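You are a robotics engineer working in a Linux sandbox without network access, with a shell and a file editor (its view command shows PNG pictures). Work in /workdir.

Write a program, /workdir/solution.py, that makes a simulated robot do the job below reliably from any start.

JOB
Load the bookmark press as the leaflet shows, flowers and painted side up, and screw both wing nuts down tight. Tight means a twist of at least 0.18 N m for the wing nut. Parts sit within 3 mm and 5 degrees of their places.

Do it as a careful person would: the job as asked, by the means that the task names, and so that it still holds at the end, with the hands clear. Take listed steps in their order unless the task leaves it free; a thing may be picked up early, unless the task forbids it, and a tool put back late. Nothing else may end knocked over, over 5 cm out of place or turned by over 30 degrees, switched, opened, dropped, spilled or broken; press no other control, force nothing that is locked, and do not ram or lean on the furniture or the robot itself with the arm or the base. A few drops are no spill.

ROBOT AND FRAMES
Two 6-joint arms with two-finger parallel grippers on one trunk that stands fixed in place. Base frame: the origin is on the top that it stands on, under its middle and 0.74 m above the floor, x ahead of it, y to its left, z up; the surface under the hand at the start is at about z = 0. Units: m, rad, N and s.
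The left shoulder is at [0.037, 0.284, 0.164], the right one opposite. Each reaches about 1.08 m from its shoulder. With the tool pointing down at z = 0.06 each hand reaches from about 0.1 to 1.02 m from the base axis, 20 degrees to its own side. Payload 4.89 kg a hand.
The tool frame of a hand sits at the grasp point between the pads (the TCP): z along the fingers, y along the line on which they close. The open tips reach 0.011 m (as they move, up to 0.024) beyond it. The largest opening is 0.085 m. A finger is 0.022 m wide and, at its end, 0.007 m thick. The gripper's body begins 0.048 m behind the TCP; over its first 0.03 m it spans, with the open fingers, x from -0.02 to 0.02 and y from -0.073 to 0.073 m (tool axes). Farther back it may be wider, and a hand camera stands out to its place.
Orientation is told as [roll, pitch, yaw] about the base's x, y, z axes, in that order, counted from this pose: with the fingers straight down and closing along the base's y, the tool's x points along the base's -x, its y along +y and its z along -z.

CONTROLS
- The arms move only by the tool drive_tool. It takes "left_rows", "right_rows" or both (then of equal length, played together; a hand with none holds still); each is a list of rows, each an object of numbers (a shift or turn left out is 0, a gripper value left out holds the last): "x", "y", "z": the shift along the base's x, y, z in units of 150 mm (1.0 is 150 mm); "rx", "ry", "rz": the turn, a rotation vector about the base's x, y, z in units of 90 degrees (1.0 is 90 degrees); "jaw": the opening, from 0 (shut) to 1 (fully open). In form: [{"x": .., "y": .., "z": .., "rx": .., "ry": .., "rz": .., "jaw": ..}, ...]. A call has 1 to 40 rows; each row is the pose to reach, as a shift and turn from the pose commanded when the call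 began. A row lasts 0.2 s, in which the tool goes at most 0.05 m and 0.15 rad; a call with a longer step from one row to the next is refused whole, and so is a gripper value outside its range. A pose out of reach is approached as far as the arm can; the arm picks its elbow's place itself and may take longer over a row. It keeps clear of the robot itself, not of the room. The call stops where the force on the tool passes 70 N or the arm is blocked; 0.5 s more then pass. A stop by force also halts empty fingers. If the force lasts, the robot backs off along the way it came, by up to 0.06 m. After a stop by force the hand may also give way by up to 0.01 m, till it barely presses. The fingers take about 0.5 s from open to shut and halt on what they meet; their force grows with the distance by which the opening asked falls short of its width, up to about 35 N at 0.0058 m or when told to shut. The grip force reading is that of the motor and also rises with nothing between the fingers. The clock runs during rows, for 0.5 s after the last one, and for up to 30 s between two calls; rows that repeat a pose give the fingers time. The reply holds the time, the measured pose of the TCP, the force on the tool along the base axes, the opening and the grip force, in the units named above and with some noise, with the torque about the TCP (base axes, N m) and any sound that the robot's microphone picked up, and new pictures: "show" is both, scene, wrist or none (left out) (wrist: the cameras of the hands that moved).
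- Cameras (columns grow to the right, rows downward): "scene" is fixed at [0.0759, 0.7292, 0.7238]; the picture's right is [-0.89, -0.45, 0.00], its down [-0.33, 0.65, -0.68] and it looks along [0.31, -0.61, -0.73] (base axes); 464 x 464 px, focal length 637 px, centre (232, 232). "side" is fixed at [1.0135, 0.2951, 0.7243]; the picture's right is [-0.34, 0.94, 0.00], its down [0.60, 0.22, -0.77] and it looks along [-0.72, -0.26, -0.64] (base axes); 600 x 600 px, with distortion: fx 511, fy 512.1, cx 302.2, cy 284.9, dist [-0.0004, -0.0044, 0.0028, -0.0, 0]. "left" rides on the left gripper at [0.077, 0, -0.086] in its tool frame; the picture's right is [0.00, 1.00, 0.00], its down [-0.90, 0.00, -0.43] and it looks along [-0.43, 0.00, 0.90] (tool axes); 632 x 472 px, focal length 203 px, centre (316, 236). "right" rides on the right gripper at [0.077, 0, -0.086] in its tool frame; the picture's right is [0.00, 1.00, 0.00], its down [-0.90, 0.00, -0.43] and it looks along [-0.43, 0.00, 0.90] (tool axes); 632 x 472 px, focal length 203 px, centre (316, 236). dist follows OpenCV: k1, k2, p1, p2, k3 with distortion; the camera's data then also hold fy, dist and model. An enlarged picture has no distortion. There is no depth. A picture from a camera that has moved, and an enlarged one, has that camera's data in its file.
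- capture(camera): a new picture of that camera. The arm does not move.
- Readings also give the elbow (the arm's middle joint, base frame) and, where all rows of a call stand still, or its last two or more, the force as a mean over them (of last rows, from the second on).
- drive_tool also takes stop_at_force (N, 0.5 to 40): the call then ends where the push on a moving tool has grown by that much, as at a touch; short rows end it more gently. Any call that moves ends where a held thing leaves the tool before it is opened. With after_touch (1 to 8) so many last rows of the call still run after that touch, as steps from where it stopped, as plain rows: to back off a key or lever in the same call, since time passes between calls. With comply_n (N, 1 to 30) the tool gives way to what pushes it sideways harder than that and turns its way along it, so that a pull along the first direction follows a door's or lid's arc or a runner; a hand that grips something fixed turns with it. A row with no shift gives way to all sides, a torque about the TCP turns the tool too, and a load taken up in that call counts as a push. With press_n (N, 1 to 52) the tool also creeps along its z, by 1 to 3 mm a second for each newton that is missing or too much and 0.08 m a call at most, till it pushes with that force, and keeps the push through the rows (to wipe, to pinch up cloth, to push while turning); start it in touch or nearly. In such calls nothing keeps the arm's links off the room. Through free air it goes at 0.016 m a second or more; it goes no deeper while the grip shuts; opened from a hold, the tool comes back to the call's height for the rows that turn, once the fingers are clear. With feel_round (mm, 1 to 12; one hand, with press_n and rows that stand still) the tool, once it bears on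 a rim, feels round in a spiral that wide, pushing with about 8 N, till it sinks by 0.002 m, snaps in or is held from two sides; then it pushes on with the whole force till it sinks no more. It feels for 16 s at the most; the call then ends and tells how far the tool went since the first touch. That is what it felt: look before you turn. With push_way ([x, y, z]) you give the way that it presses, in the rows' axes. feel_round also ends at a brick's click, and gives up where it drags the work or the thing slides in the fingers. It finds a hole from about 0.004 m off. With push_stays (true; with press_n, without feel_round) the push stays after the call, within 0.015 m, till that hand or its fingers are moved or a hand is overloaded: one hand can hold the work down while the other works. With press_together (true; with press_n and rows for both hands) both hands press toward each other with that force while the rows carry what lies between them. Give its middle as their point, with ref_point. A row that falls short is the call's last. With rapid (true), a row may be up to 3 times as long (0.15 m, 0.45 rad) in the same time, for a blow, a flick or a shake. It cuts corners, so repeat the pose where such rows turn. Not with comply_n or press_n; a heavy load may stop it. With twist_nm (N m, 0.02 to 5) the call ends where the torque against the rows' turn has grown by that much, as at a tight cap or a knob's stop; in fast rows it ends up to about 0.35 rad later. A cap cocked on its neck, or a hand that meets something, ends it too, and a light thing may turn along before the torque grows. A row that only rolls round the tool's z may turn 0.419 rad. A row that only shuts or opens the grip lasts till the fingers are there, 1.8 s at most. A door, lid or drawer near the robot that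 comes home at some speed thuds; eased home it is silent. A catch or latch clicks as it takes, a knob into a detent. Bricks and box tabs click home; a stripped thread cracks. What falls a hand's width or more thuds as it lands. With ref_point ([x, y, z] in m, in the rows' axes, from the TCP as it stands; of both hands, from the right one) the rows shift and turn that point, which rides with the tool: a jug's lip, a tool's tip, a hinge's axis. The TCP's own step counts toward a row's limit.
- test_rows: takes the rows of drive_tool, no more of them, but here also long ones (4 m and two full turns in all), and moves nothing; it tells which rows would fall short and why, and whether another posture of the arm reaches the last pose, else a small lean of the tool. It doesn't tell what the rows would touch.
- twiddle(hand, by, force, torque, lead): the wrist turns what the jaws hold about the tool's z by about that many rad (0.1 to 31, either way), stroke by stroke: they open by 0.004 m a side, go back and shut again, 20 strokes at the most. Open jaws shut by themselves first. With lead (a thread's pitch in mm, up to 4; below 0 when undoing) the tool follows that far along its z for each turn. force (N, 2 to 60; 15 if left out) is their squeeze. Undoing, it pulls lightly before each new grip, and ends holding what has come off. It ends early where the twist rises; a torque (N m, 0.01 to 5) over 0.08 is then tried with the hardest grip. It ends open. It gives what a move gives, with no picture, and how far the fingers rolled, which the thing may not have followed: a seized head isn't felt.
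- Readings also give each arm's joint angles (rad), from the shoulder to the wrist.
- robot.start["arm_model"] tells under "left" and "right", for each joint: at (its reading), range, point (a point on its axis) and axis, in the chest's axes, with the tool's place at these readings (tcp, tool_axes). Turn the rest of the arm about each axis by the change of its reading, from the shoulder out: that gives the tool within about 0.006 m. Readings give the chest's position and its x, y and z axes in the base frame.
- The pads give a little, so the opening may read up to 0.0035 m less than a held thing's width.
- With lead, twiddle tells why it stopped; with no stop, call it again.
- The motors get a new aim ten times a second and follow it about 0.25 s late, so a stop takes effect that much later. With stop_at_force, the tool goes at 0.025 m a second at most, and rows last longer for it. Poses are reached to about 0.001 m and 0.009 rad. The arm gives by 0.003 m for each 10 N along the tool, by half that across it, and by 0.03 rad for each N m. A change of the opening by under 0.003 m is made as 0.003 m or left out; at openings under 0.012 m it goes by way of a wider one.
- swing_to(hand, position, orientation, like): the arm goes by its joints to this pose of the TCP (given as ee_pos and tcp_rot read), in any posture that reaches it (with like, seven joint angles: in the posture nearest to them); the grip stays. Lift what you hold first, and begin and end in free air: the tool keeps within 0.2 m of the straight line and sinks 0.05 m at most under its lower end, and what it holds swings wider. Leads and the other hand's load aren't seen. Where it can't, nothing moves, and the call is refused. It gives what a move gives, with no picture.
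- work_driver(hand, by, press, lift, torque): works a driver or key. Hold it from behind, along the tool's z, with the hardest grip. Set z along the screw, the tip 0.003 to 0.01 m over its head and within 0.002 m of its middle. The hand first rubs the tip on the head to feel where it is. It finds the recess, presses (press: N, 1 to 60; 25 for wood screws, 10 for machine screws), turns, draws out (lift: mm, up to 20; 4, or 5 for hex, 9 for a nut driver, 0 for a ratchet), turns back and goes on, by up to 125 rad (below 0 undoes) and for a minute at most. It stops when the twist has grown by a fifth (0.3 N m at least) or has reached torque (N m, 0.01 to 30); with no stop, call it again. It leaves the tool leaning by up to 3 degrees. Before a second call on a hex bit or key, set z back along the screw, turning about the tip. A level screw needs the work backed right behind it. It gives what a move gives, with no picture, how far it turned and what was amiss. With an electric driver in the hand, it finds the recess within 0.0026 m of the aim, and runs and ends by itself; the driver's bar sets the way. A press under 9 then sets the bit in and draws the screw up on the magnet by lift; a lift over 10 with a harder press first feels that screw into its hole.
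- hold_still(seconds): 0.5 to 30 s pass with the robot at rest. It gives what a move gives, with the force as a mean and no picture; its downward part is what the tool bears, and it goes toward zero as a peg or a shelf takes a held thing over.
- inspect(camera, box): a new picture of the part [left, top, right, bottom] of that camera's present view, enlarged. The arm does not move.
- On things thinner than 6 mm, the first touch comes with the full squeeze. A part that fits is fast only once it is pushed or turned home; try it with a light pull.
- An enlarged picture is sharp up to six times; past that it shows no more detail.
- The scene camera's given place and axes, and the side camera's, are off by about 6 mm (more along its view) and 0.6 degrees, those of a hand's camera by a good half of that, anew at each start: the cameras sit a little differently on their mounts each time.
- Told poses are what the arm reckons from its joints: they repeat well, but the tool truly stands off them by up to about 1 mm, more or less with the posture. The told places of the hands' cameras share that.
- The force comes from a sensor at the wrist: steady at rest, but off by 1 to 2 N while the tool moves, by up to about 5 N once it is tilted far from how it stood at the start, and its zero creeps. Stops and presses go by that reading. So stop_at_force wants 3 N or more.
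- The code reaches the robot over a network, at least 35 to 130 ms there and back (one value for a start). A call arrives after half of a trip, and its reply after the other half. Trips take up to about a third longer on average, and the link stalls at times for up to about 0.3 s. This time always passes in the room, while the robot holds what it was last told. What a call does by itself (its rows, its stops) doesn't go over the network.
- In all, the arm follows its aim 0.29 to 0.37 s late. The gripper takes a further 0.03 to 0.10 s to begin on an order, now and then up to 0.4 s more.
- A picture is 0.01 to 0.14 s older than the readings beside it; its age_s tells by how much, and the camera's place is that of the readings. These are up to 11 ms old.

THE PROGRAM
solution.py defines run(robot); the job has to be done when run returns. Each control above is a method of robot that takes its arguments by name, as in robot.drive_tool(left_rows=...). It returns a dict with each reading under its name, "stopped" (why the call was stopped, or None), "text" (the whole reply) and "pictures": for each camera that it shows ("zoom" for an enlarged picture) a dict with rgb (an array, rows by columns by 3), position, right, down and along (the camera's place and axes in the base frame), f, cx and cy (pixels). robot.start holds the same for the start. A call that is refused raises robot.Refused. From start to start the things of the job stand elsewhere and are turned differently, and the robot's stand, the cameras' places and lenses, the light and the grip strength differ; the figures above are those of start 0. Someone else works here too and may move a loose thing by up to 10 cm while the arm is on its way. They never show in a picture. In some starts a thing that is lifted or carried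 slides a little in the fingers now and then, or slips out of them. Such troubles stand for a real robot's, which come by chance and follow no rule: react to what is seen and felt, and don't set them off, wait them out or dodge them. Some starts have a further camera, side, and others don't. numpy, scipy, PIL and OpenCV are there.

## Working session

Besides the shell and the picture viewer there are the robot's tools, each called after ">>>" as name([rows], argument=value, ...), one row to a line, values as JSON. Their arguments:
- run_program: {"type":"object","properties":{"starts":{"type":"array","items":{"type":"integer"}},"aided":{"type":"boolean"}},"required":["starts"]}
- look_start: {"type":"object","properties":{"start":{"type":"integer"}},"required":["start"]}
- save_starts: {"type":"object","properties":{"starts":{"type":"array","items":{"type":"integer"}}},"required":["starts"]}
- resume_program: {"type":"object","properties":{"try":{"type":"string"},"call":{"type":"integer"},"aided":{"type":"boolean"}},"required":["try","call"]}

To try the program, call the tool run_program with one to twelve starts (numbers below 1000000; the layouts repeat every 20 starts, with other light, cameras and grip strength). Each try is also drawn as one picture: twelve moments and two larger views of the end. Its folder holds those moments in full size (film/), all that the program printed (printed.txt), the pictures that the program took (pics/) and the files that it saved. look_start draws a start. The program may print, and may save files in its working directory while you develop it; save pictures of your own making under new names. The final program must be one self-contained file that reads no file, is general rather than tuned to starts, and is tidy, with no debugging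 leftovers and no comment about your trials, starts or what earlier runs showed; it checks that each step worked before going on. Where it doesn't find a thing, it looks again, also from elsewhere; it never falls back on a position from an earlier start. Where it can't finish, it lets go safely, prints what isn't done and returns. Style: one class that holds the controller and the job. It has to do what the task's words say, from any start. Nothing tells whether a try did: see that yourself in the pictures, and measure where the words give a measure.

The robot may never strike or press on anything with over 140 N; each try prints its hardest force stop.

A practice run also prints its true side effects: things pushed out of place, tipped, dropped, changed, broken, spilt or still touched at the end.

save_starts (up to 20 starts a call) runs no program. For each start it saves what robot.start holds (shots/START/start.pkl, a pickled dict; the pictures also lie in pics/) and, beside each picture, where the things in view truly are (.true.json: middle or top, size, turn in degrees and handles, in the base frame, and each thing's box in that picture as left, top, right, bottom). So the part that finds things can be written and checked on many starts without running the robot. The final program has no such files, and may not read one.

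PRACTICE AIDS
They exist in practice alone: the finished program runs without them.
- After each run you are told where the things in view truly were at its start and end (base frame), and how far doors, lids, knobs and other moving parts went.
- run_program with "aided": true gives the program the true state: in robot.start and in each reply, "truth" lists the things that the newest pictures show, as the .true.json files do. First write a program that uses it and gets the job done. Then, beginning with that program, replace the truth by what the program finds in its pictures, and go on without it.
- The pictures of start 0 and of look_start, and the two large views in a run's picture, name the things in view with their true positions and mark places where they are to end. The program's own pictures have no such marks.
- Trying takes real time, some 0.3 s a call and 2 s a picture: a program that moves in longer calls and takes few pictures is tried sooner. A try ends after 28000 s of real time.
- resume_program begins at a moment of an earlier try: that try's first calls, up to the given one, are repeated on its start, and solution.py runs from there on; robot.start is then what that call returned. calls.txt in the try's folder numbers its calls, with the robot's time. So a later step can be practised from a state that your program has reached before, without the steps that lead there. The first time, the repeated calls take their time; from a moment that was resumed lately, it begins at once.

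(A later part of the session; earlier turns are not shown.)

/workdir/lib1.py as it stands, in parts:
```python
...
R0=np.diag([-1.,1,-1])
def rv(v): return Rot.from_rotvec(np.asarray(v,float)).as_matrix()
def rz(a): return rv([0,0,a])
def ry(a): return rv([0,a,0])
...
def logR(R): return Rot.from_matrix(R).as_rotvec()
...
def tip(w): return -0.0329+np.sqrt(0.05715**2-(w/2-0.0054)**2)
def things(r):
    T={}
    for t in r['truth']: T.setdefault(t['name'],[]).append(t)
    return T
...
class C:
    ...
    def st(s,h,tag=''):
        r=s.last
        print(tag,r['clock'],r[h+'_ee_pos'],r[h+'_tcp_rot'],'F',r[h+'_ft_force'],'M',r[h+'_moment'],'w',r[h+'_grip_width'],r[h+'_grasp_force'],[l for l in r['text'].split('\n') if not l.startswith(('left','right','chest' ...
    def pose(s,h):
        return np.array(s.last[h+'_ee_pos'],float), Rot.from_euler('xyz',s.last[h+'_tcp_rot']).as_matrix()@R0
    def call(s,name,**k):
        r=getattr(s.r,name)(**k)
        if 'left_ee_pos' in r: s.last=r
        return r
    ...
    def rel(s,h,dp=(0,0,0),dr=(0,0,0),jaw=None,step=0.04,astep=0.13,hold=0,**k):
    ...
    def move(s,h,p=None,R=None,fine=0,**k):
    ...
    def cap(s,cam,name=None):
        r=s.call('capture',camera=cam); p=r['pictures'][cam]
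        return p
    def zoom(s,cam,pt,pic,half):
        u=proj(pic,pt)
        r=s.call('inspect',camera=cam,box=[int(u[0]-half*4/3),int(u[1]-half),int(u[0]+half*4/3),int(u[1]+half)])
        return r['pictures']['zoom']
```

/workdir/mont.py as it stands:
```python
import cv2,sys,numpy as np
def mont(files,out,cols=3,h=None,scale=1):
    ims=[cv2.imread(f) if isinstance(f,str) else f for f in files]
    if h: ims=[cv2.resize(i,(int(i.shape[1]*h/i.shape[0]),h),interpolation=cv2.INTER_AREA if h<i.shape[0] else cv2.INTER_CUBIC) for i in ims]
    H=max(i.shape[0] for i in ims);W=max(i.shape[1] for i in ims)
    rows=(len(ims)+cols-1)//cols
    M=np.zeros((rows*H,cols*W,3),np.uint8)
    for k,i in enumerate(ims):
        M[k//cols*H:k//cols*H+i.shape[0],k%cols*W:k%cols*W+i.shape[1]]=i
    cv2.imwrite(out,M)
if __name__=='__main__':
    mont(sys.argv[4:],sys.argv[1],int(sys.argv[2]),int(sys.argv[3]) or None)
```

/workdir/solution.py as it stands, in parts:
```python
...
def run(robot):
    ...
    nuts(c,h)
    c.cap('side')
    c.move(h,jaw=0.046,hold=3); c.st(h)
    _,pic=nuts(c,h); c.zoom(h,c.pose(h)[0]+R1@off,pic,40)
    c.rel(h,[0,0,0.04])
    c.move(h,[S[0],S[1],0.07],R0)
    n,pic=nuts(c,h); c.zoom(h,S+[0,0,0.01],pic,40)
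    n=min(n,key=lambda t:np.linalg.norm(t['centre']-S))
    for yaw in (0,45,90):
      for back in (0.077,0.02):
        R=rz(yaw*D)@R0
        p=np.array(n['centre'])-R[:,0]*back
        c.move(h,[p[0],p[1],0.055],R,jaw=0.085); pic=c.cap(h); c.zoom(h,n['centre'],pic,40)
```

>>> resume_program(try="004_start0", call=92, aided=true)

```text
start 0: the program ran to its end; ended at 172 s after 43 calls; force stops 0; side effects: none; picture: runs/006_start0/film.png
truly, at the start (base frame, m): bookmark press base middle [0.322, 0.044, 0.031], turned 18.0 degrees; corrugated card middle [0.337, 0.252, 0.021], turned -7.0 degrees; pansy blotter middle [0.345, -0.341, 0.022], turned -2.0 degrees; corrugated card middle [0.349, -0.257, 0.021], turned -2.0 degrees; daisy blotter middle [0.358, 0.419, 0.022], turned -7.0 degrees; corrugated card middle [0.348, 0.335, 0.021], turned -7.0 degrees; painted press board middle [0.352, -0.173, 0.025], turned -2.0 degrees; wing nut middle [0.48, 0.139, 0.007], turned -33.0 degrees; wing nut middle [0.472, -0.039, 0.007], turned -117.0 degrees; bookmark press leaflet middle [0.614, 0.014, 0.133], turned -91.0 degrees; blotter rest board middle [0.316, -0.256, 0.01], turned -92.0 degrees; card rest board middle [0.315, 0.34, 0.01], turned -97.0 degrees; brush washer plug middle [0.824, 0.2, 0.06], turned 90.0 degrees; bud vase middle [0.85, 0.0, 0.067], turned 0.0 degrees; lantern base middle [0.632, -0.36, -0.163], turned -90.0 degrees; paint tube middle [0.94, -0.07, 0.064], turned 80.0 degrees
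truly, at the end (base frame, m): bookmark press base middle [0.322, 0.044, 0.031], turned 18.0 degrees; corrugated card middle [0.322, 0.044, 0.022], turned 18.0 degrees; pansy blotter middle [0.322, 0.045, 0.026], turned 18.0 degrees; corrugated card middle [0.322, 0.044, 0.04], turned 18.0 degrees; daisy blotter middle [0.323, 0.044, 0.035], turned 18.0 degrees; corrugated card middle [0.323, 0.044, 0.031], turned 18.0 degrees; painted press board middle [0.322, 0.045, 0.048], turned 18.0 degrees; wing nut middle [0.663, 0.379, 0.007], turned 143.0 degrees; wing nut middle [0.472, -0.039, 0.007], turned -117.0 degrees; blotter rest board middle [0.316, -0.256, 0.01], turned -92.0 degrees; brush washer plug middle [0.824, 0.2, 0.06], turned 90.0 degrees; card rest board middle [0.315, 0.34, 0.01], turned -97.0 degrees; bookmark press leaflet middle [0.614, 0.014, 0.133], turned -91.0 degrees; bud vase middle [0.85, 0.0, 0.067], turned 0.0 degrees
 138.7 [0.4778, 0.1346, 0.0241] [0.0, -0.007, 0.999] F [0.2, -0.1, -0.2] M [0.01, 0.05, 0.0] w 0.044 0.1 []
 140.4 [0.4778, 0.1345, 0.0242] [-0.002, -0.007, 0.999] F [0.4, -0.4, 0.3] M [0.03, 0.08, 0.0] w 0.032 34.8 []
 141.5 [0.4774, 0.1347, 0.0702] [-0.002, -0.007, 0.999] F [-0.2, 0.0, -1.4] M [0.01, -0.02, 0.0] w 0.032 35.0 []
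NUTS [([0.48, 0.139, 0.053], -33.0, 90, [0.046, 0.06]), ([0.472, -0.039, 0.007], -117.0, 90, [0.0, 0.014])]
 149.6 [0.5847, 0.4165, 0.0882] [0.015, -1.176, -0.01] F [-1.5, 0.5, -2.0] M [-0.01, -0.33, 0.09] w 0.032 35.0 ['the left forearm leant on something, up to 144 N', 'hardest press of base, trunk or arm so far: 118 N', 'stops so far: 1', 'stopped in row 10 (left hand): the arm was blocked (forearm on something outside); the commanded pose is now the measured one']
 151.7 [0.5842, 0.416, 0.091] [0.011, -1.188, -0.004] F [-1.4, 0.2, -2.0] M [0.01, -0.33, 0.12] w 0.032 35.0 ['the left forearm leant on something, up to 156 N', 'hardest press of base, trunk or arm so far: 127 N', 'stops so far: 2', 'stopped in row 2 (left hand): the arm was blocked (forearm on something outside); the commanded pose is now the measured one']
NUTS [([0.602, 0.416, 0.089], -90.0, 158, [0.078, 0.1]), ([0.472, -0.039, 0.007], -117.0, 90, [0.0, 0.014])]
 155.0 [0.5837, 0.4161, 0.0793] [0.011, -1.188, -0.002] F [-1.2, 0.6, -1.0] M [-0.02, -0.18, 0.09] w 0.032 34.7 ['the left forearm leant on something, up to 8 N', 'hardest press of base, trunk or arm so far: 127 N', 'stops so far: 2']
[0.59972962 0.4161     0.07346569]
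NUTS [([0.602, 0.416, 0.077], -90.0, 158, [0.066, 0.089]), ([0.472, -0.039, 0.007], -117.0, 90, [0.0, 0.014])]
 156.9 [0.5837, 0.4161, 0.0793] [0.011, -1.188, -0.004] F [-1.3, 0.6, -0.8] M [-0.03, -0.18, 0.11] w 0.0464 0.0 ['the left forearm leant on something, up to 9 N', 'hardest press of base, trunk or arm so far: 127 N', 'stops so far: 2']
NUTS [([0.663, 0.379, 0.007], 143.0, 90, [-0.005, 0.018]), ([0.472, -0.039, 0.007], -117.0, 90, [0.0, 0.014])]
NUTS [([0.663, 0.379, 0.007], 143.0, 90, [-0.005, 0.018]), ([0.472, -0.039, 0.007], -117.0, 90, [0.0, 0.014])]
```

```bash
cd /workdir; python3 mont.py v/b.png 4 330 $(ls runs/006_start0/pics/*.png | grep -v -e 000_ | grep -e zoom -e side| tail -n 12); tail -3 runs/006_start0/calls.txt
```

```text
133 171.3 s drive_tool
134 171.4 s capture
135 171.5 s inspect
```

View /workdir/v/b.png

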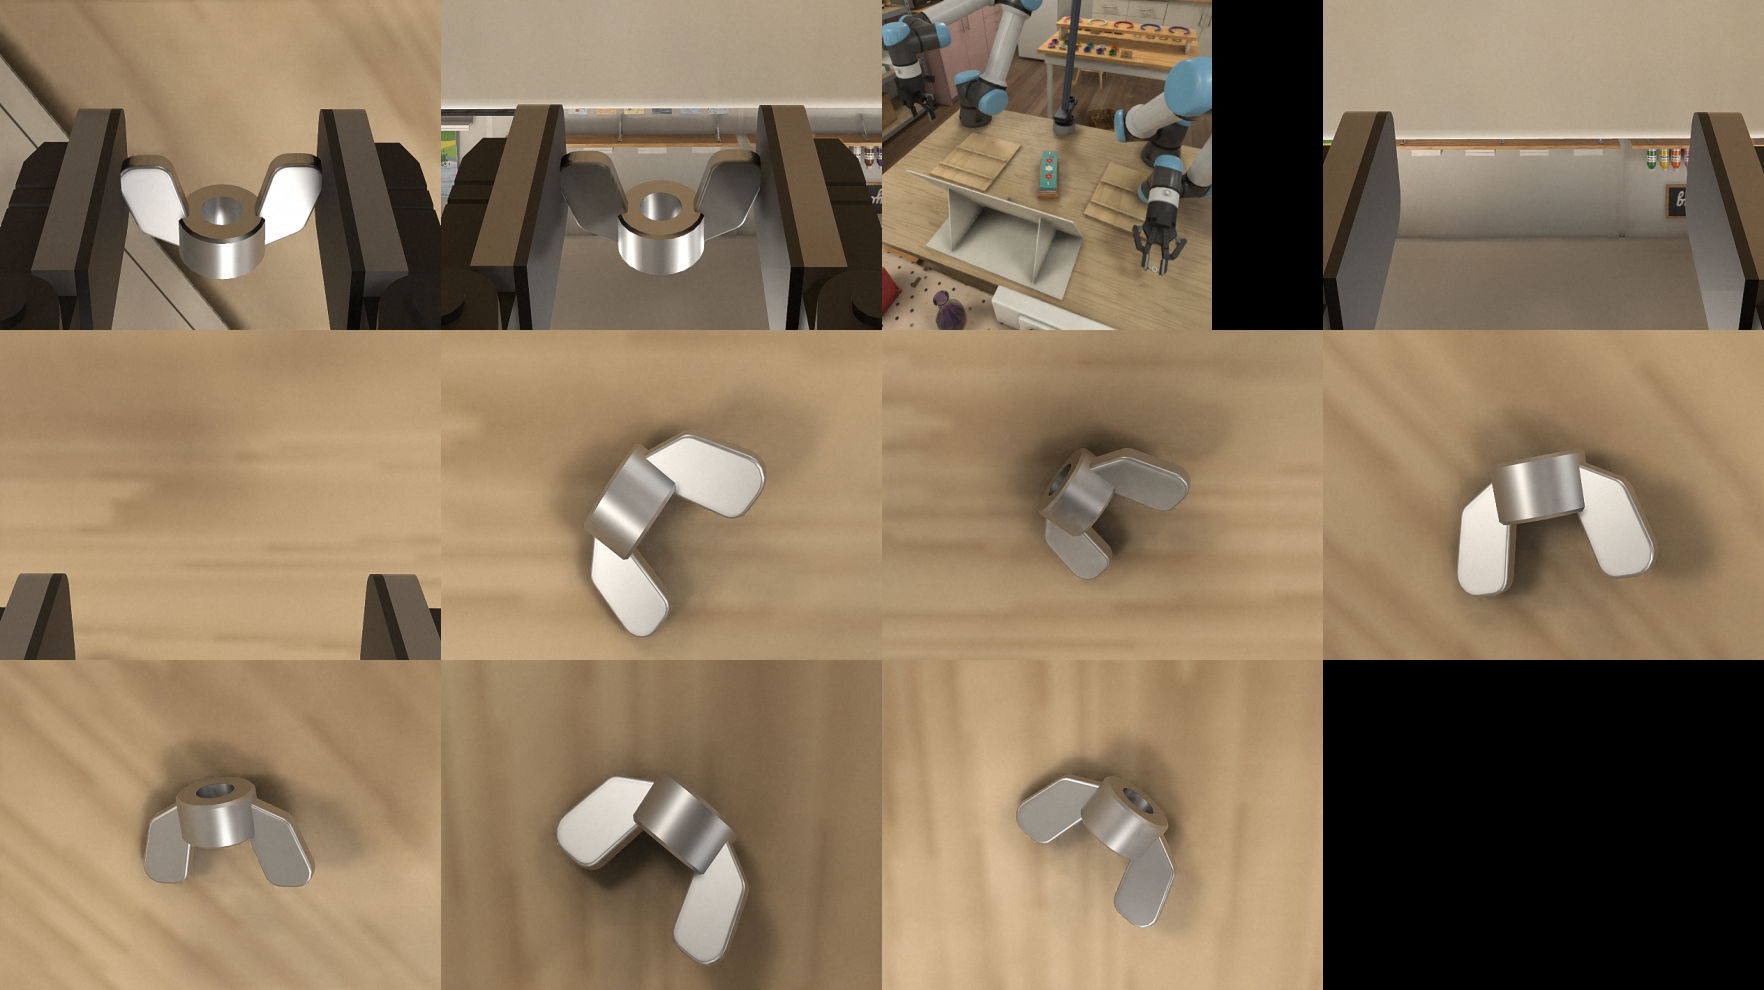

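```bash
cd /workdir; cat >> lib1.py <<'E'
class Arm:
    def __init__(s,start,h):
        m=start['arm_model'][h]; o=np.array(start['chest position'])
        s.at=np.array(m['at']); s.range=np.array(m['range']); s.point=np.array(m['point'])+o; s.axis=np.array(m['axis'])
        s.axis/=np.maximum(np.linalg.norm(s.axis,axis=1,keepdims=True),1e-9)
        s.tcp=np.array(m['tcp'])+o; s.R=np.array(m['tool_axes']).T
    def fk(s,q):
        R=np.eye(3); t=np.zeros(3); P=[];A=[]
        for c,a,d in zip(s.point,s.axis,q-s.at):
            P.append(R@c+t); A.append(R@a)
            Q=rv(a*d); t=t+R@(c-Q@c); R=R@Q
        return R@s.tcp+t,R@s.R,np.array(P),np.array(A)
    def ik(s,q,p,R):
        q=np.array(q,float)
        for i in range(60):
            p0,Rc,P,A=s.fk(q)
            e=np.r_[p-p0,logR(R@Rc.T)]
            if np.linalg.norm(e)<1e-5: return q
            J=np.vstack([np.cross(A,p0-P).T,A.T])
            dq=J.T@np.linalg.solve(J@J.T+1e-5*np.eye(6),e)
            q+=dq*min(1,0.3/np.abs(dq).max())
        return None
E
python3 - <<'E'
from lib1 import *
np.set_printoptions(precision=3,suppress=True)
d=pickle.load(open('shots/0/start.pkl','rb'))
A=Arm(d,'left')
off=np.array([0,0,0.0175])
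for S in ([0.353,0.377,0.025],[0.32,0.23,0.025],[0.31,0.43,0.025]):
  q=A.at
  for yaw in (0,45,83): q=A.ik(q,np.array(S)+[0,0,.1],rz(yaw*D)@R0)
  for t in (0,30,50,70,80):
    R=rz(83*D)@ry(t*D)@R0
    q=A.ik(q,np.array(S)-R@off,R)
    p,_,P,_=A.fk(q)
    print(t,q,P[4],P[5],P[6],'cam',p+R@[0.077,0,-0.086])
E
```

```text
0 [-0.323 -0.228  0.     2.644  2.416  1.571  1.126] [0.218 0.466 0.285] [0.258 0.345 0.285] [0.353 0.377 0.185] cam [0.344 0.301 0.129]
30 [-0.702 -0.136  0.     2.563  2.026  1.224  0.676] [0.216 0.543 0.289] [0.298 0.446 0.289] [0.363 0.456 0.163] cam [0.351 0.362 0.153]
50 [-0.842  0.086  0.     2.465  1.776  1.119  0.42 ] [0.235 0.606 0.262] [0.33  0.521 0.262] [0.368 0.498 0.128] cam [0.357 0.407 0.151]
70 [-0.913  0.362  0.     2.345  1.536  1.071  0.2  ] [0.258 0.666 0.206] [0.359 0.588 0.206] [0.371 0.526 0.08 ] cam [0.362 0.447 0.133]
80 [-0.93   0.506  0.     2.279  1.415  1.061  0.099] [0.27  0.691 0.168] [0.372 0.615 0.168] [0.372 0.533 0.053] cam [0.364 0.465 0.119]
0 [ 0.203 -0.14   0.     2.582  2.443  1.571  1.651] [0.248 0.375 0.285] [0.222 0.25  0.285] [0.32  0.23  0.185] cam [0.311 0.154 0.129]
30 [-0.275 -0.219  0.     2.69   2.251  1.092  1.12 ] [0.207 0.455 0.272] [0.242 0.332 0.272] [0.33  0.309 0.163] cam [0.318 0.215 0.153]
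50 [-0.516 -0.068  0.     2.68   1.994  0.908  0.714] [0.211 0.498 0.25 ] [0.273 0.387 0.25 ] [0.335 0.351 0.128] cam [0.324 0.26  0.151]
70 [-0.65   0.237  0.     2.604  1.752  0.832  0.338] [0.236 0.545 0.202] [0.313 0.444 0.202] [0.338 0.379 0.08 ] cam [0.329 0.3   0.133]
80 [-0.681  0.415  0.     2.544  1.629  0.818  0.166] [0.253 0.567 0.167] [0.333 0.469 0.167] [0.339 0.386 0.053] cam [0.331 0.318 0.119]
0 [-0.604 -0.429  0.     2.745  2.316  1.571  0.844] [0.155 0.478 0.285] [0.228 0.373 0.285] [0.31  0.43  0.185] cam [0.301 0.354 0.129]
30 [-0.944 -0.216  0.     2.597  1.913  1.327  0.446] [0.171 0.561 0.295] [0.273 0.487 0.295] [0.32  0.509 0.163] cam [0.308 0.415 0.153]
50 [-1.047  0.061  0.     2.475  1.704  1.267  0.266] [0.19  0.633 0.266] [0.301 0.569 0.266] [0.325 0.551 0.128] cam [0.314 0.46  0.151]
70 [-1.097  0.358  0.     2.344  1.502  1.241  0.125] [0.21  0.698 0.207] [0.323 0.64  0.207] [0.328 0.579 0.08 ] cam [0.319 0.5   0.133]
80 [-1.108  0.506  0.     2.279  1.399  1.236  0.061] [0.219 0.724 0.168] [0.333 0.667 0.168] [0.329 0.586 0.053] cam [0.321 0.518 0.119]
```

```bash
cd /workdir; cat lib1.py > solution.py; cat >> solution.py <<'E'
def nuts(c,h):
    r=c.call('capture',camera=h)
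    n=things(r).get('wing nut',[])
    print('NUTS',[(t['centre'],t['yaw'],t['tilt'],t['foot_top_z']) for t in n])
    return n,r['pictures'][h]
def run(robot):
    c=C(robot)
    h='left'
    n=np.array([0.48,0.139,0.007]); a=rz((-33-90)*D)[:,0]
    R=rz((-33+90)*D)@R0
    p=n+a*0.005
    c.move(h,[p[0],p[1],0.12],R,jaw=0.044)
    c.move(h,[p[0],p[1],0.05],R)
    c.move(h,[p[0],p[1],tip(0.032)+0.0008],R,fine=2); c.st(h)
    c.move(h,jaw=0.02,hold=3); c.st(h)
    c.move(h,[p[0],p[1],0.07]); c.st(h)
    S=np.array([0.353,0.377,0.009])
    off=np.array([0,0,tip(0.032)-0.0062])
    R=rz(83*D)@R0
    c.move(h,[S[0],S[1],0.1],R)
    R1=rz(83*D)@ry(70*D)@R0
    c.move(h,S+[0,0,0.06]-R1@off,R1); c.st(h)
    c.move(h,S+[0,0,0.022]-R1@off,R1); c.st(h)
    _,pic=nuts(c,h); c.zoom(h,c.pose(h)[0]+R1@off,pic,40)
    c.rel(h,[0,0,-0.012],stop_at_force=3,step=0.001); c.st(h); print(c.pose(h)[0]+R1@off)
    nuts(c,h)
    c.cap('side')
    c.move(h,jaw=0.046,hold=3); c.st(h)
    _,pic=nuts(c,h); c.zoom(h,c.pose(h)[0]+R1@off,pic,40)
    c.rel(h,[0,0,0.04])
    c.move(h,[S[0],S[1],0.07],R)
    n,pic=nuts(c,h); c.zoom(h,S+[0,0,0.01],pic,40)
    n=min(n,key=lambda t:np.linalg.norm(t['centre']-S))
    for yaw in (83,38,-7):
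      for back in (0.077,0.0):
        R=rz(yaw*D)@R0
        p=np.array(n['centre'])-R[:,0]*back
        c.move(h,[p[0],p[1],0.055],R,jaw=0.085); pic=c.cap(h); c.zoom(h,n['centre'],pic,40)
E
```

```text
(no output)
```

>>> resume_program(try="004_start0", call=92, aided=true)

```text
start 0: the program ran to its end; ended at 167 s after 40 calls; force stops 0; side effects: pressed on half wall with the arm or base; picture: runs/007_start0/film.png
truly, at the start (base frame, m): bookmark press base middle [0.322, 0.044, 0.031], turned 18.0 degrees; corrugated card middle [0.337, 0.252, 0.021], turned -7.0 degrees; pansy blotter middle [0.345, -0.341, 0.022], turned -2.0 degrees; corrugated card middle [0.349, -0.257, 0.021], turned -2.0 degrees; daisy blotter middle [0.358, 0.419, 0.022], turned -7.0 degrees; corrugated card middle [0.348, 0.335, 0.021], turned -7.0 degrees; painted press board middle [0.352, -0.173, 0.025], turned -2.0 degrees; wing nut middle [0.48, 0.139, 0.007], turned -33.0 degrees; wing nut middle [0.472, -0.039, 0.007], turned -117.0 degrees; bookmark press leaflet middle [0.614, 0.014, 0.133], turned -91.0 degrees; blotter rest board middle [0.316, -0.256, 0.01], turned -92.0 degrees; card rest board middle [0.315, 0.34, 0.01], turned -97.0 degrees; brush washer plug middle [0.824, 0.2, 0.06], turned 90.0 degrees; bud vase middle [0.85, 0.0, 0.067], turned 0.0 degrees; lantern base middle [0.632, -0.36, -0.163], turned -90.0 degrees; paint tube middle [0.94, -0.07, 0.064], turned 80.0 degrees
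truly, at the end (base frame, m): bookmark press base middle [0.322, 0.044, 0.031], turned 18.0 degrees; corrugated card middle [0.322, 0.044, 0.022], turned 18.0 degrees; pansy blotter middle [0.322, 0.045, 0.026], turned 18.0 degrees; corrugated card middle [0.322, 0.044, 0.04], turned 18.0 degrees; daisy blotter middle [0.323, 0.044, 0.035], turned 18.0 degrees; corrugated card middle [0.323, 0.044, 0.031], turned 18.0 degrees; painted press board middle [0.322, 0.045, 0.048], turned 18.0 degrees; wing nut middle [0.346, 0.384, 0.016], turned -8.0 degrees; wing nut middle [0.472, -0.039, 0.007], turned -117.0 degrees; card rest board middle [0.315, 0.34, 0.01], turned -97.0 degrees; blotter rest board middle [0.316, -0.256, 0.01], turned -92.0 degrees
 138.7 [0.4778, 0.1346, 0.0241] [0.0, -0.007, 0.999] F [0.2, -0.1, -0.2] M [0.01, 0.05, 0.0] w 0.044 0.1 []
 140.4 [0.4778, 0.1345, 0.0242] [-0.002, -0.007, 0.999] F [0.4, -0.4, 0.3] M [0.03, 0.08, 0.0] w 0.032 34.8 []
 141.5 [0.4774, 0.1347, 0.0702] [-0.002, -0.007, 0.999] F [-0.2, 0.0, -1.4] M [0.01, -0.02, 0.0] w 0.032 35.0 []
 146.7 [0.3467, 0.3768, 0.0859] [-0.01, 1.19, 1.396] F [2.1, -1.7, -1.3] M [-0.03, 0.14, -0.26] w 0.032 35.0 ['the left wrist leant on something, up to 468 N', 'hardest press of base, trunk or arm so far: 388 N', 'stops so far: 1', 'stopped in row 10 (left hand): the arm was blocked; the commanded pose is now the measured one']
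 147.8 [0.3475, 0.3758, 0.0744] [0.0, 1.202, 1.409] F [2.1, -2.3, -0.7] M [0.04, 0.13, -0.27] w 0.032 35.0 ['the left wrist leant on something, up to 170 N', 'hardest press of base, trunk or arm so far: 388 N', 'stops so far: 2', 'stopped in row 2 (left hand): the arm was blocked (hand on something outside); the commanded pose is now the measured one']
NUTS [([0.345, 0.362, 0.063], -8.0, 21, [0.052, 0.074]), ([0.472, -0.039, 0.007], -117.0, 90, [0.0, 0.014])]
 151.1 [0.3477, 0.3759, 0.0628] [-0.002, 1.199, 1.407] F [1.5, -1.6, -0.4] M [0.05, 0.1, -0.16] w 0.032 34.8 ['the left wrist leant on something, up to 15 N', 'hardest press of base, trunk or arm so far: 388 N', 'stops so far: 2']
[0.34574648 0.35998986 0.05696569]
NUTS [([0.345, 0.362, 0.052], -8.0, 21, [0.041, 0.063]), ([0.472, -0.039, 0.007], -117.0, 90, [0.0, 0.014])]
 153.0 [0.3477, 0.3759, 0.0628] [-0.002, 1.199, 1.407] F [1.8, -1.5, -0.4] M [0.03, 0.11, -0.21] w 0.0464 0.1 ['hardest press of base, trunk or arm so far: 388 N', 'stops so far: 2']
NUTS [([0.346, 0.384, 0.016], -8.0, 90, [0.004, 0.027]), ([0.472, -0.039, 0.007], -117.0, 90, [0.0, 0.014])]
NUTS [([0.346, 0.384, 0.016], -8.0, 90, [0.004, 0.027]), ([0.472, -0.039, 0.007], -117.0, 90, [0.0, 0.014])]
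```

```bash
cd /workdir; python3 mont.py v/b.png 4 330 $(ls runs/007_start0/pics/*.png | grep -v -e 000_ | grep -e zoom -e side| tail -n 12); tail -3 runs/007_start0/calls.txt
```

```text
130 166.9 s drive_tool
131 167.0 s capture
132 167.1 s inspect
```

View /workdir/v/b.png

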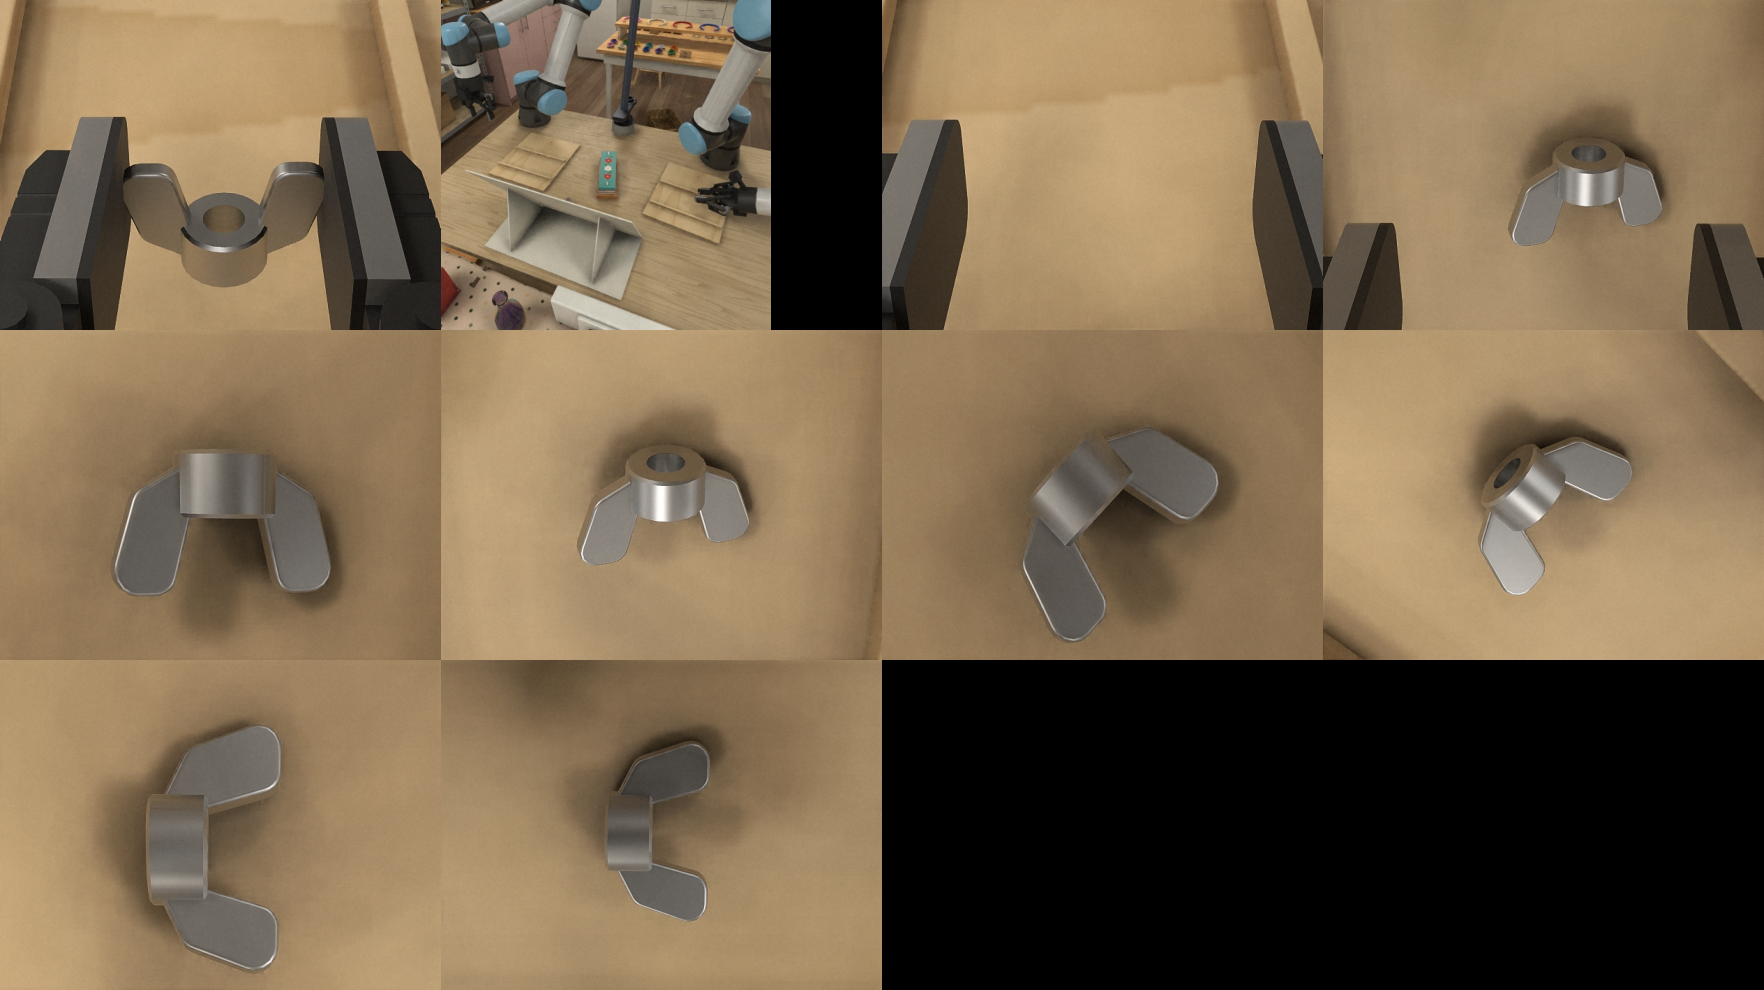

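```bash
cd /workdir; python3 mont.py v/b.png 3 560 shots/{6,7,9,18,19,14}/pics/000_scene.png; python3 mont.py v/a.png 3 0 shots/{16,8,2,19,10,17}/pics/000_left.png shots/{8,19,4}/pics/000_right.png
```

```text
(no output)
```

View /workdir/v/b.png

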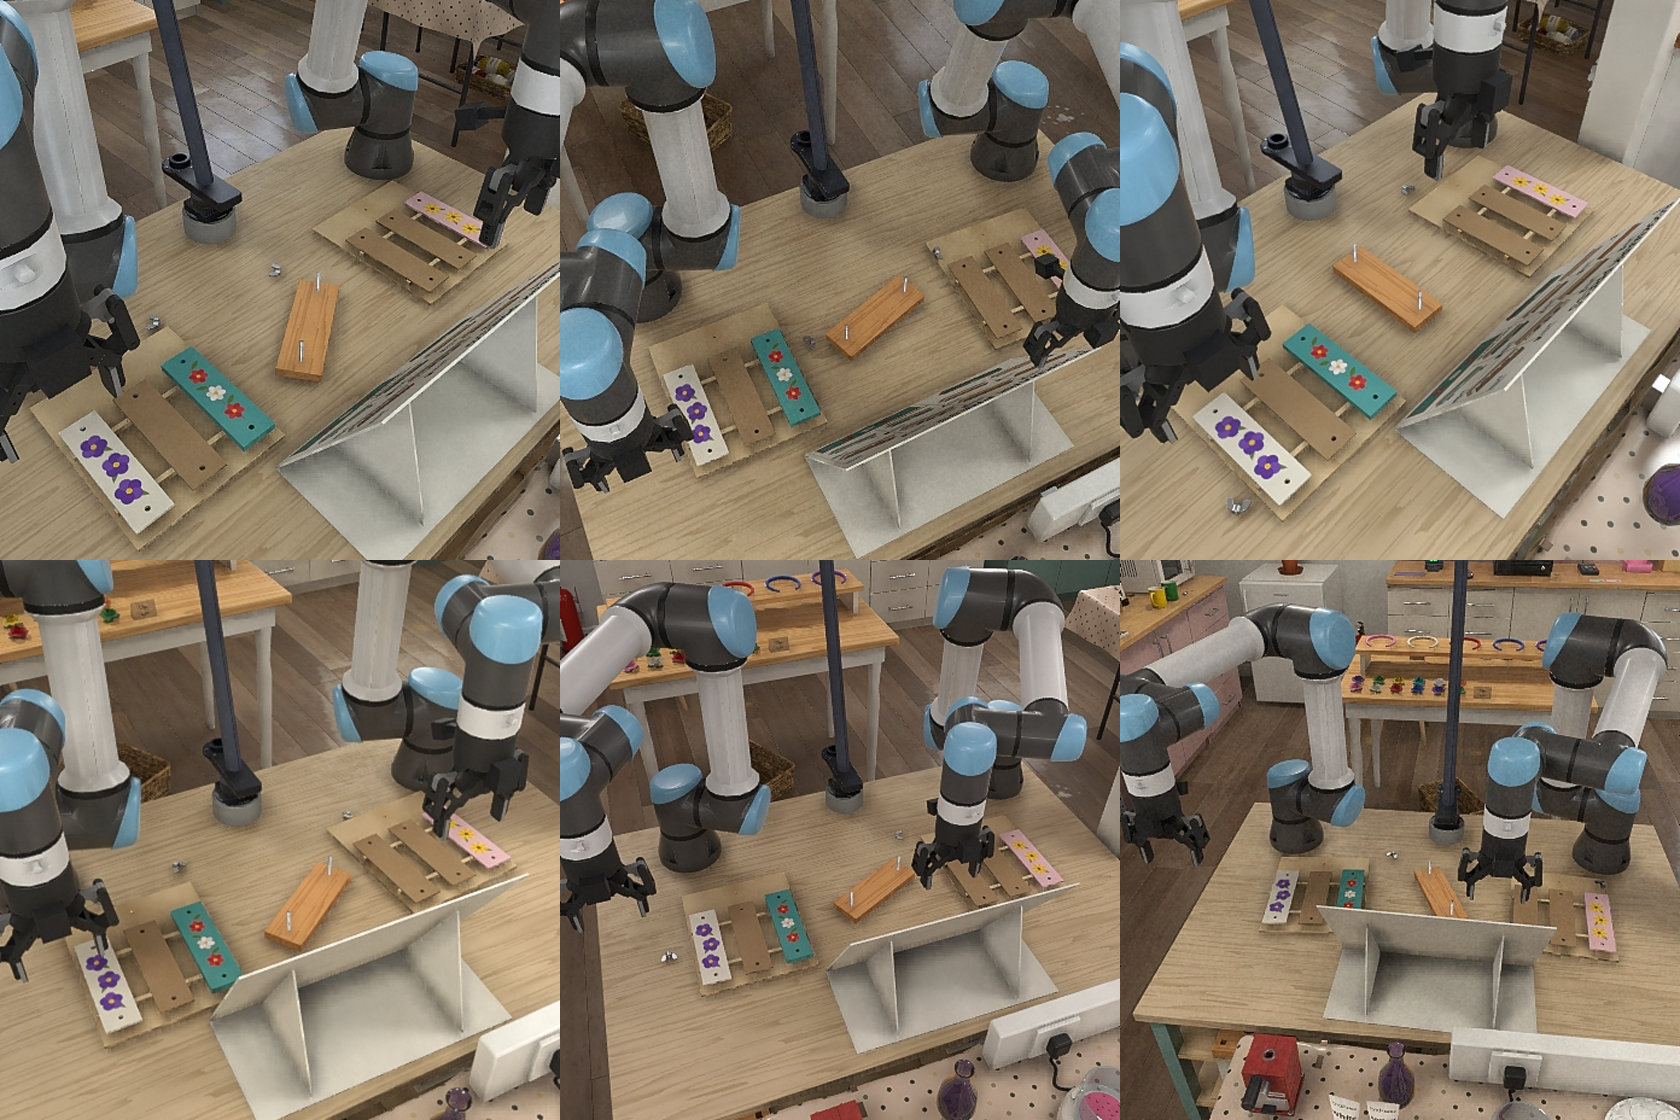

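View /workdir/v/a.png

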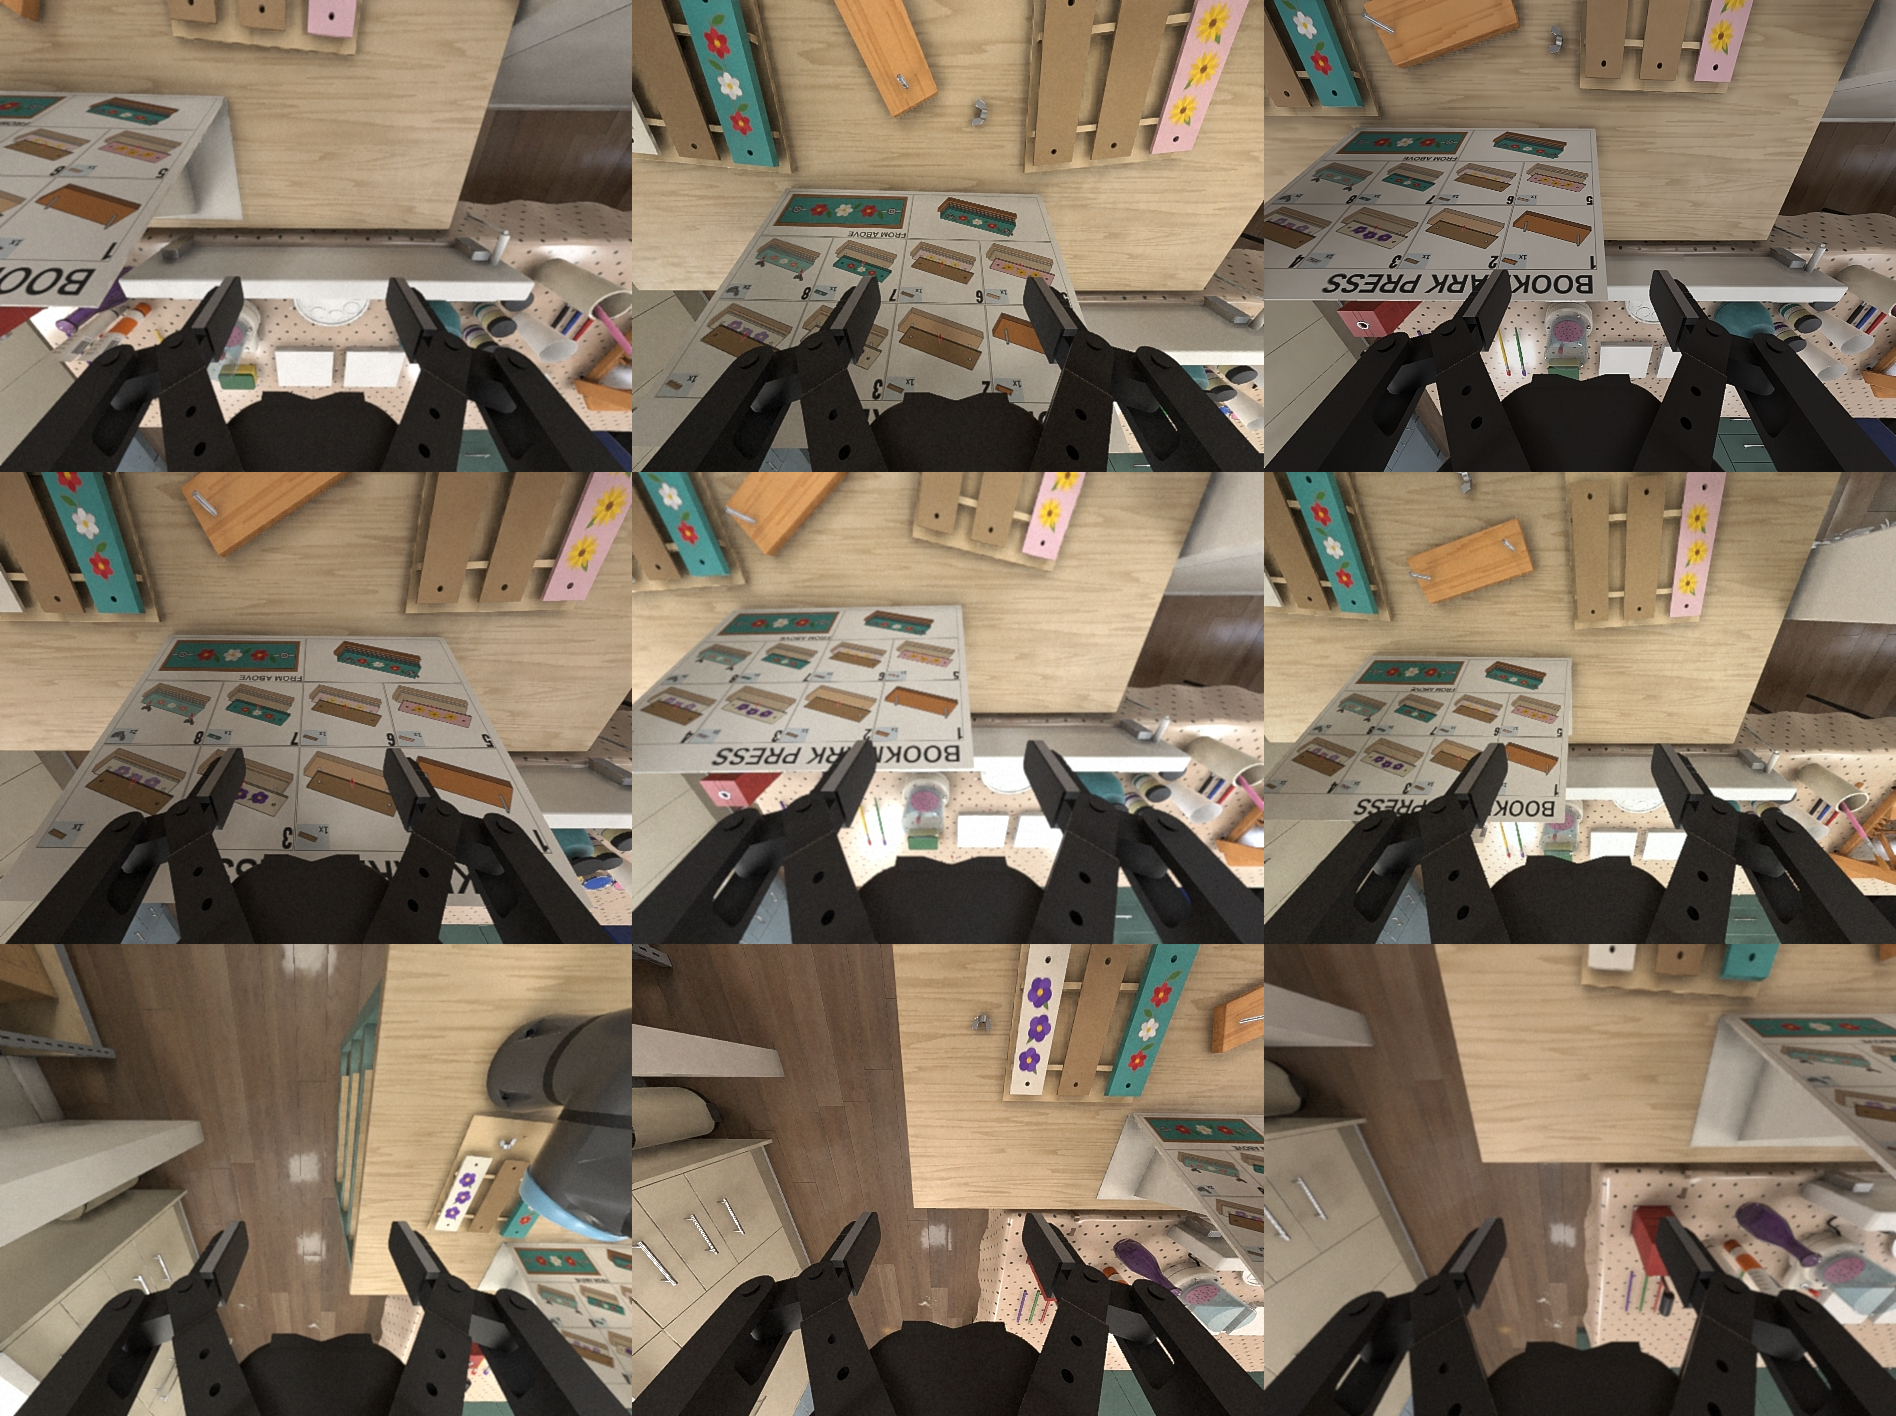

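```bash
cd /workdir; python3 - <<'E'
s=open('solution.py').read()
s=s.replace("R=rz(83*D)@R0","R=R0").replace("R1=rz(83*D)@ry(70*D)@R0","R1=ry(70*D)@R0").replace("for yaw in (83,38,-7)","for yaw in (0,45,90)").replace("S=np.array([0.353,0.377,0.009])","S=np.array([0.353,0.39,0.009])")
open('solution.py','w').write(s)
from lib1 import *
np.set_printoptions(precision=3,suppress=True)
d=pickle.load(open('shots/0/start.pkl','rb'))
A=Arm(d,'left')
off=np.array([0,0,0.0175])
for S in ([0.353,0.39,0.025],):
  q=A.at
  for t in (0,30,50,70,80):
    R=ry(t*D)@R0
    q=A.ik(q,np.array(S)-R@off,R)
    p,_,P,_=A.fk(q)
    print(t,q,P[4],P[5],P[6],'cam',p+R@[0.077,0,-0.086])
E
```

```text
0 [-0.37  -0.233  0.     2.647  2.414  1.571 -0.37 ] [0.214 0.472 0.285] [0.26  0.354 0.285] [0.353 0.39  0.185] cam [0.276 0.39  0.128]
30 [-0.25   0.114  0.     2.28   1.884  1.695 -0.218] [0.367 0.491 0.299] [0.398 0.368 0.299] [0.433 0.39  0.163] cam [0.338 0.39  0.153]
50 [-0.214  0.36   0.     2.058  1.557  1.734 -0.139] [0.461 0.5   0.268] [0.488 0.376 0.268] [0.475 0.39  0.128] cam [0.383 0.39  0.151]
70 [-0.196  0.604  0.     1.863  1.252  1.754 -0.068] [0.538 0.508 0.208] [0.563 0.383 0.207] [0.503 0.39  0.08 ] cam [0.424 0.39  0.133]
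80 [-0.191  0.722  0.     1.778  1.108  1.759 -0.034] [0.567 0.511 0.168] [0.591 0.387 0.168] [0.51  0.39  0.053] cam [0.442 0.39  0.119]
```

>>> resume_program(try="004_start0", call=92, aided=true)

```text
start 0: the program ran to its end; ended at 166 s after 40 calls; force stops 0; side effects: none; picture: runs/008_start0/film.png
truly, at the start (base frame, m): bookmark press base middle [0.322, 0.044, 0.031], turned 18.0 degrees; corrugated card middle [0.337, 0.252, 0.021], turned -7.0 degrees; pansy blotter middle [0.345, -0.341, 0.022], turned -2.0 degrees; corrugated card middle [0.349, -0.257, 0.021], turned -2.0 degrees; daisy blotter middle [0.358, 0.419, 0.022], turned -7.0 degrees; corrugated card middle [0.348, 0.335, 0.021], turned -7.0 degrees; painted press board middle [0.352, -0.173, 0.025], turned -2.0 degrees; wing nut middle [0.48, 0.139, 0.007], turned -33.0 degrees; wing nut middle [0.472, -0.039, 0.007], turned -117.0 degrees; bookmark press leaflet middle [0.614, 0.014, 0.133], turned -91.0 degrees; blotter rest board middle [0.316, -0.256, 0.01], turned -92.0 degrees; card rest board middle [0.315, 0.34, 0.01], turned -97.0 degrees; brush washer plug middle [0.824, 0.2, 0.06], turned 90.0 degrees; bud vase middle [0.85, 0.0, 0.067], turned 0.0 degrees; lantern base middle [0.632, -0.36, -0.163], turned -90.0 degrees; paint tube middle [0.94, -0.07, 0.064], turned 80.0 degrees
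truly, at the end (base frame, m): bookmark press base middle [0.322, 0.044, 0.031], turned 18.0 degrees; corrugated card middle [0.322, 0.044, 0.022], turned 18.0 degrees; pansy blotter middle [0.322, 0.045, 0.026], turned 18.0 degrees; corrugated card middle [0.322, 0.044, 0.04], turned 18.0 degrees; daisy blotter middle [0.323, 0.044, 0.035], turned 18.0 degrees; corrugated card middle [0.323, 0.044, 0.031], turned 18.0 degrees; painted press board middle [0.322, 0.045, 0.048], turned 18.0 degrees; wing nut middle [0.359, 0.39, 0.018], turned -89.0 degrees; wing nut middle [0.472, -0.039, 0.007], turned -117.0 degrees; card rest board middle [0.315, 0.34, 0.01], turned -97.0 degrees; blotter rest board middle [0.316, -0.256, 0.01], turned -92.0 degrees
 138.7 [0.4778, 0.1346, 0.0241] [0.0, -0.007, 0.999] F [0.2, -0.1, -0.2] M [0.01, 0.05, 0.0] w 0.044 0.1 []
 140.4 [0.4778, 0.1345, 0.0242] [-0.002, -0.007, 0.999] F [0.4, -0.4, 0.3] M [0.03, 0.08, 0.0] w 0.032 34.8 []
 141.5 [0.4774, 0.1347, 0.0702] [-0.002, -0.007, 0.999] F [-0.2, 0.0, -1.4] M [0.01, -0.02, 0.0] w 0.032 35.0 []
 146.6 [0.3697, 0.3894, 0.0754] [0.004, 1.224, -0.005] F [1.5, 0.6, -0.7] M [-0.05, 0.26, 0.19] w 0.032 35.0 []
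 147.4 [0.37, 0.3897, 0.0369] [0.004, 1.225, -0.005] F [0.8, 0.4, -0.7] M [-0.04, 0.21, 0.15] w 0.032 35.0 []
NUTS [([0.355, 0.39, 0.026], -89.0, 17, [0.016, 0.037]), ([0.472, -0.039, 0.007], -117.0, 90, [0.0, 0.014])]
 150.1 [0.3699, 0.3896, 0.0303] [0.004, 1.225, -0.005] F [0.8, 0.8, 0.0] M [-0.04, 0.21, 0.22] w 0.032 34.6 ["stopped in row 9 (left hand): the force on the tool changed by as much as was asked; the commanded pose now lies on the row's line, as far along as the tool got"]
[0.35387038 0.3896     0.02446569]
NUTS [([0.356, 0.39, 0.02], -89.0, 17, [0.009, 0.031]), ([0.472, -0.039, 0.007], -117.0, 90, [0.0, 0.014])]
 152.0 [0.3699, 0.3896, 0.0302] [0.004, 1.225, -0.005] F [0.9, 0.9, -0.2] M [-0.05, 0.17, 0.23] w 0.0464 0.0 []
NUTS [([0.359, 0.39, 0.018], -89.0, 0, [0.009, 0.027]), ([0.472, -0.039, 0.007], -117.0, 90, [0.0, 0.014])]
NUTS [([0.359, 0.39, 0.018], -89.0, 0, [0.009, 0.027]), ([0.472, -0.039, 0.007], -117.0, 90, [0.0, 0.014])]
```

```bash
cd /workdir; python3 mont.py v/b.png 4 330 $(ls runs/008_start0/pics/*.png | grep -v -e 000_ | grep -e zoom -e side| tail -n 12); tail -3 runs/008_start0/calls.txt
```

```text
130 165.8 s drive_tool
131 165.9 s capture
132 166.0 s inspect
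```

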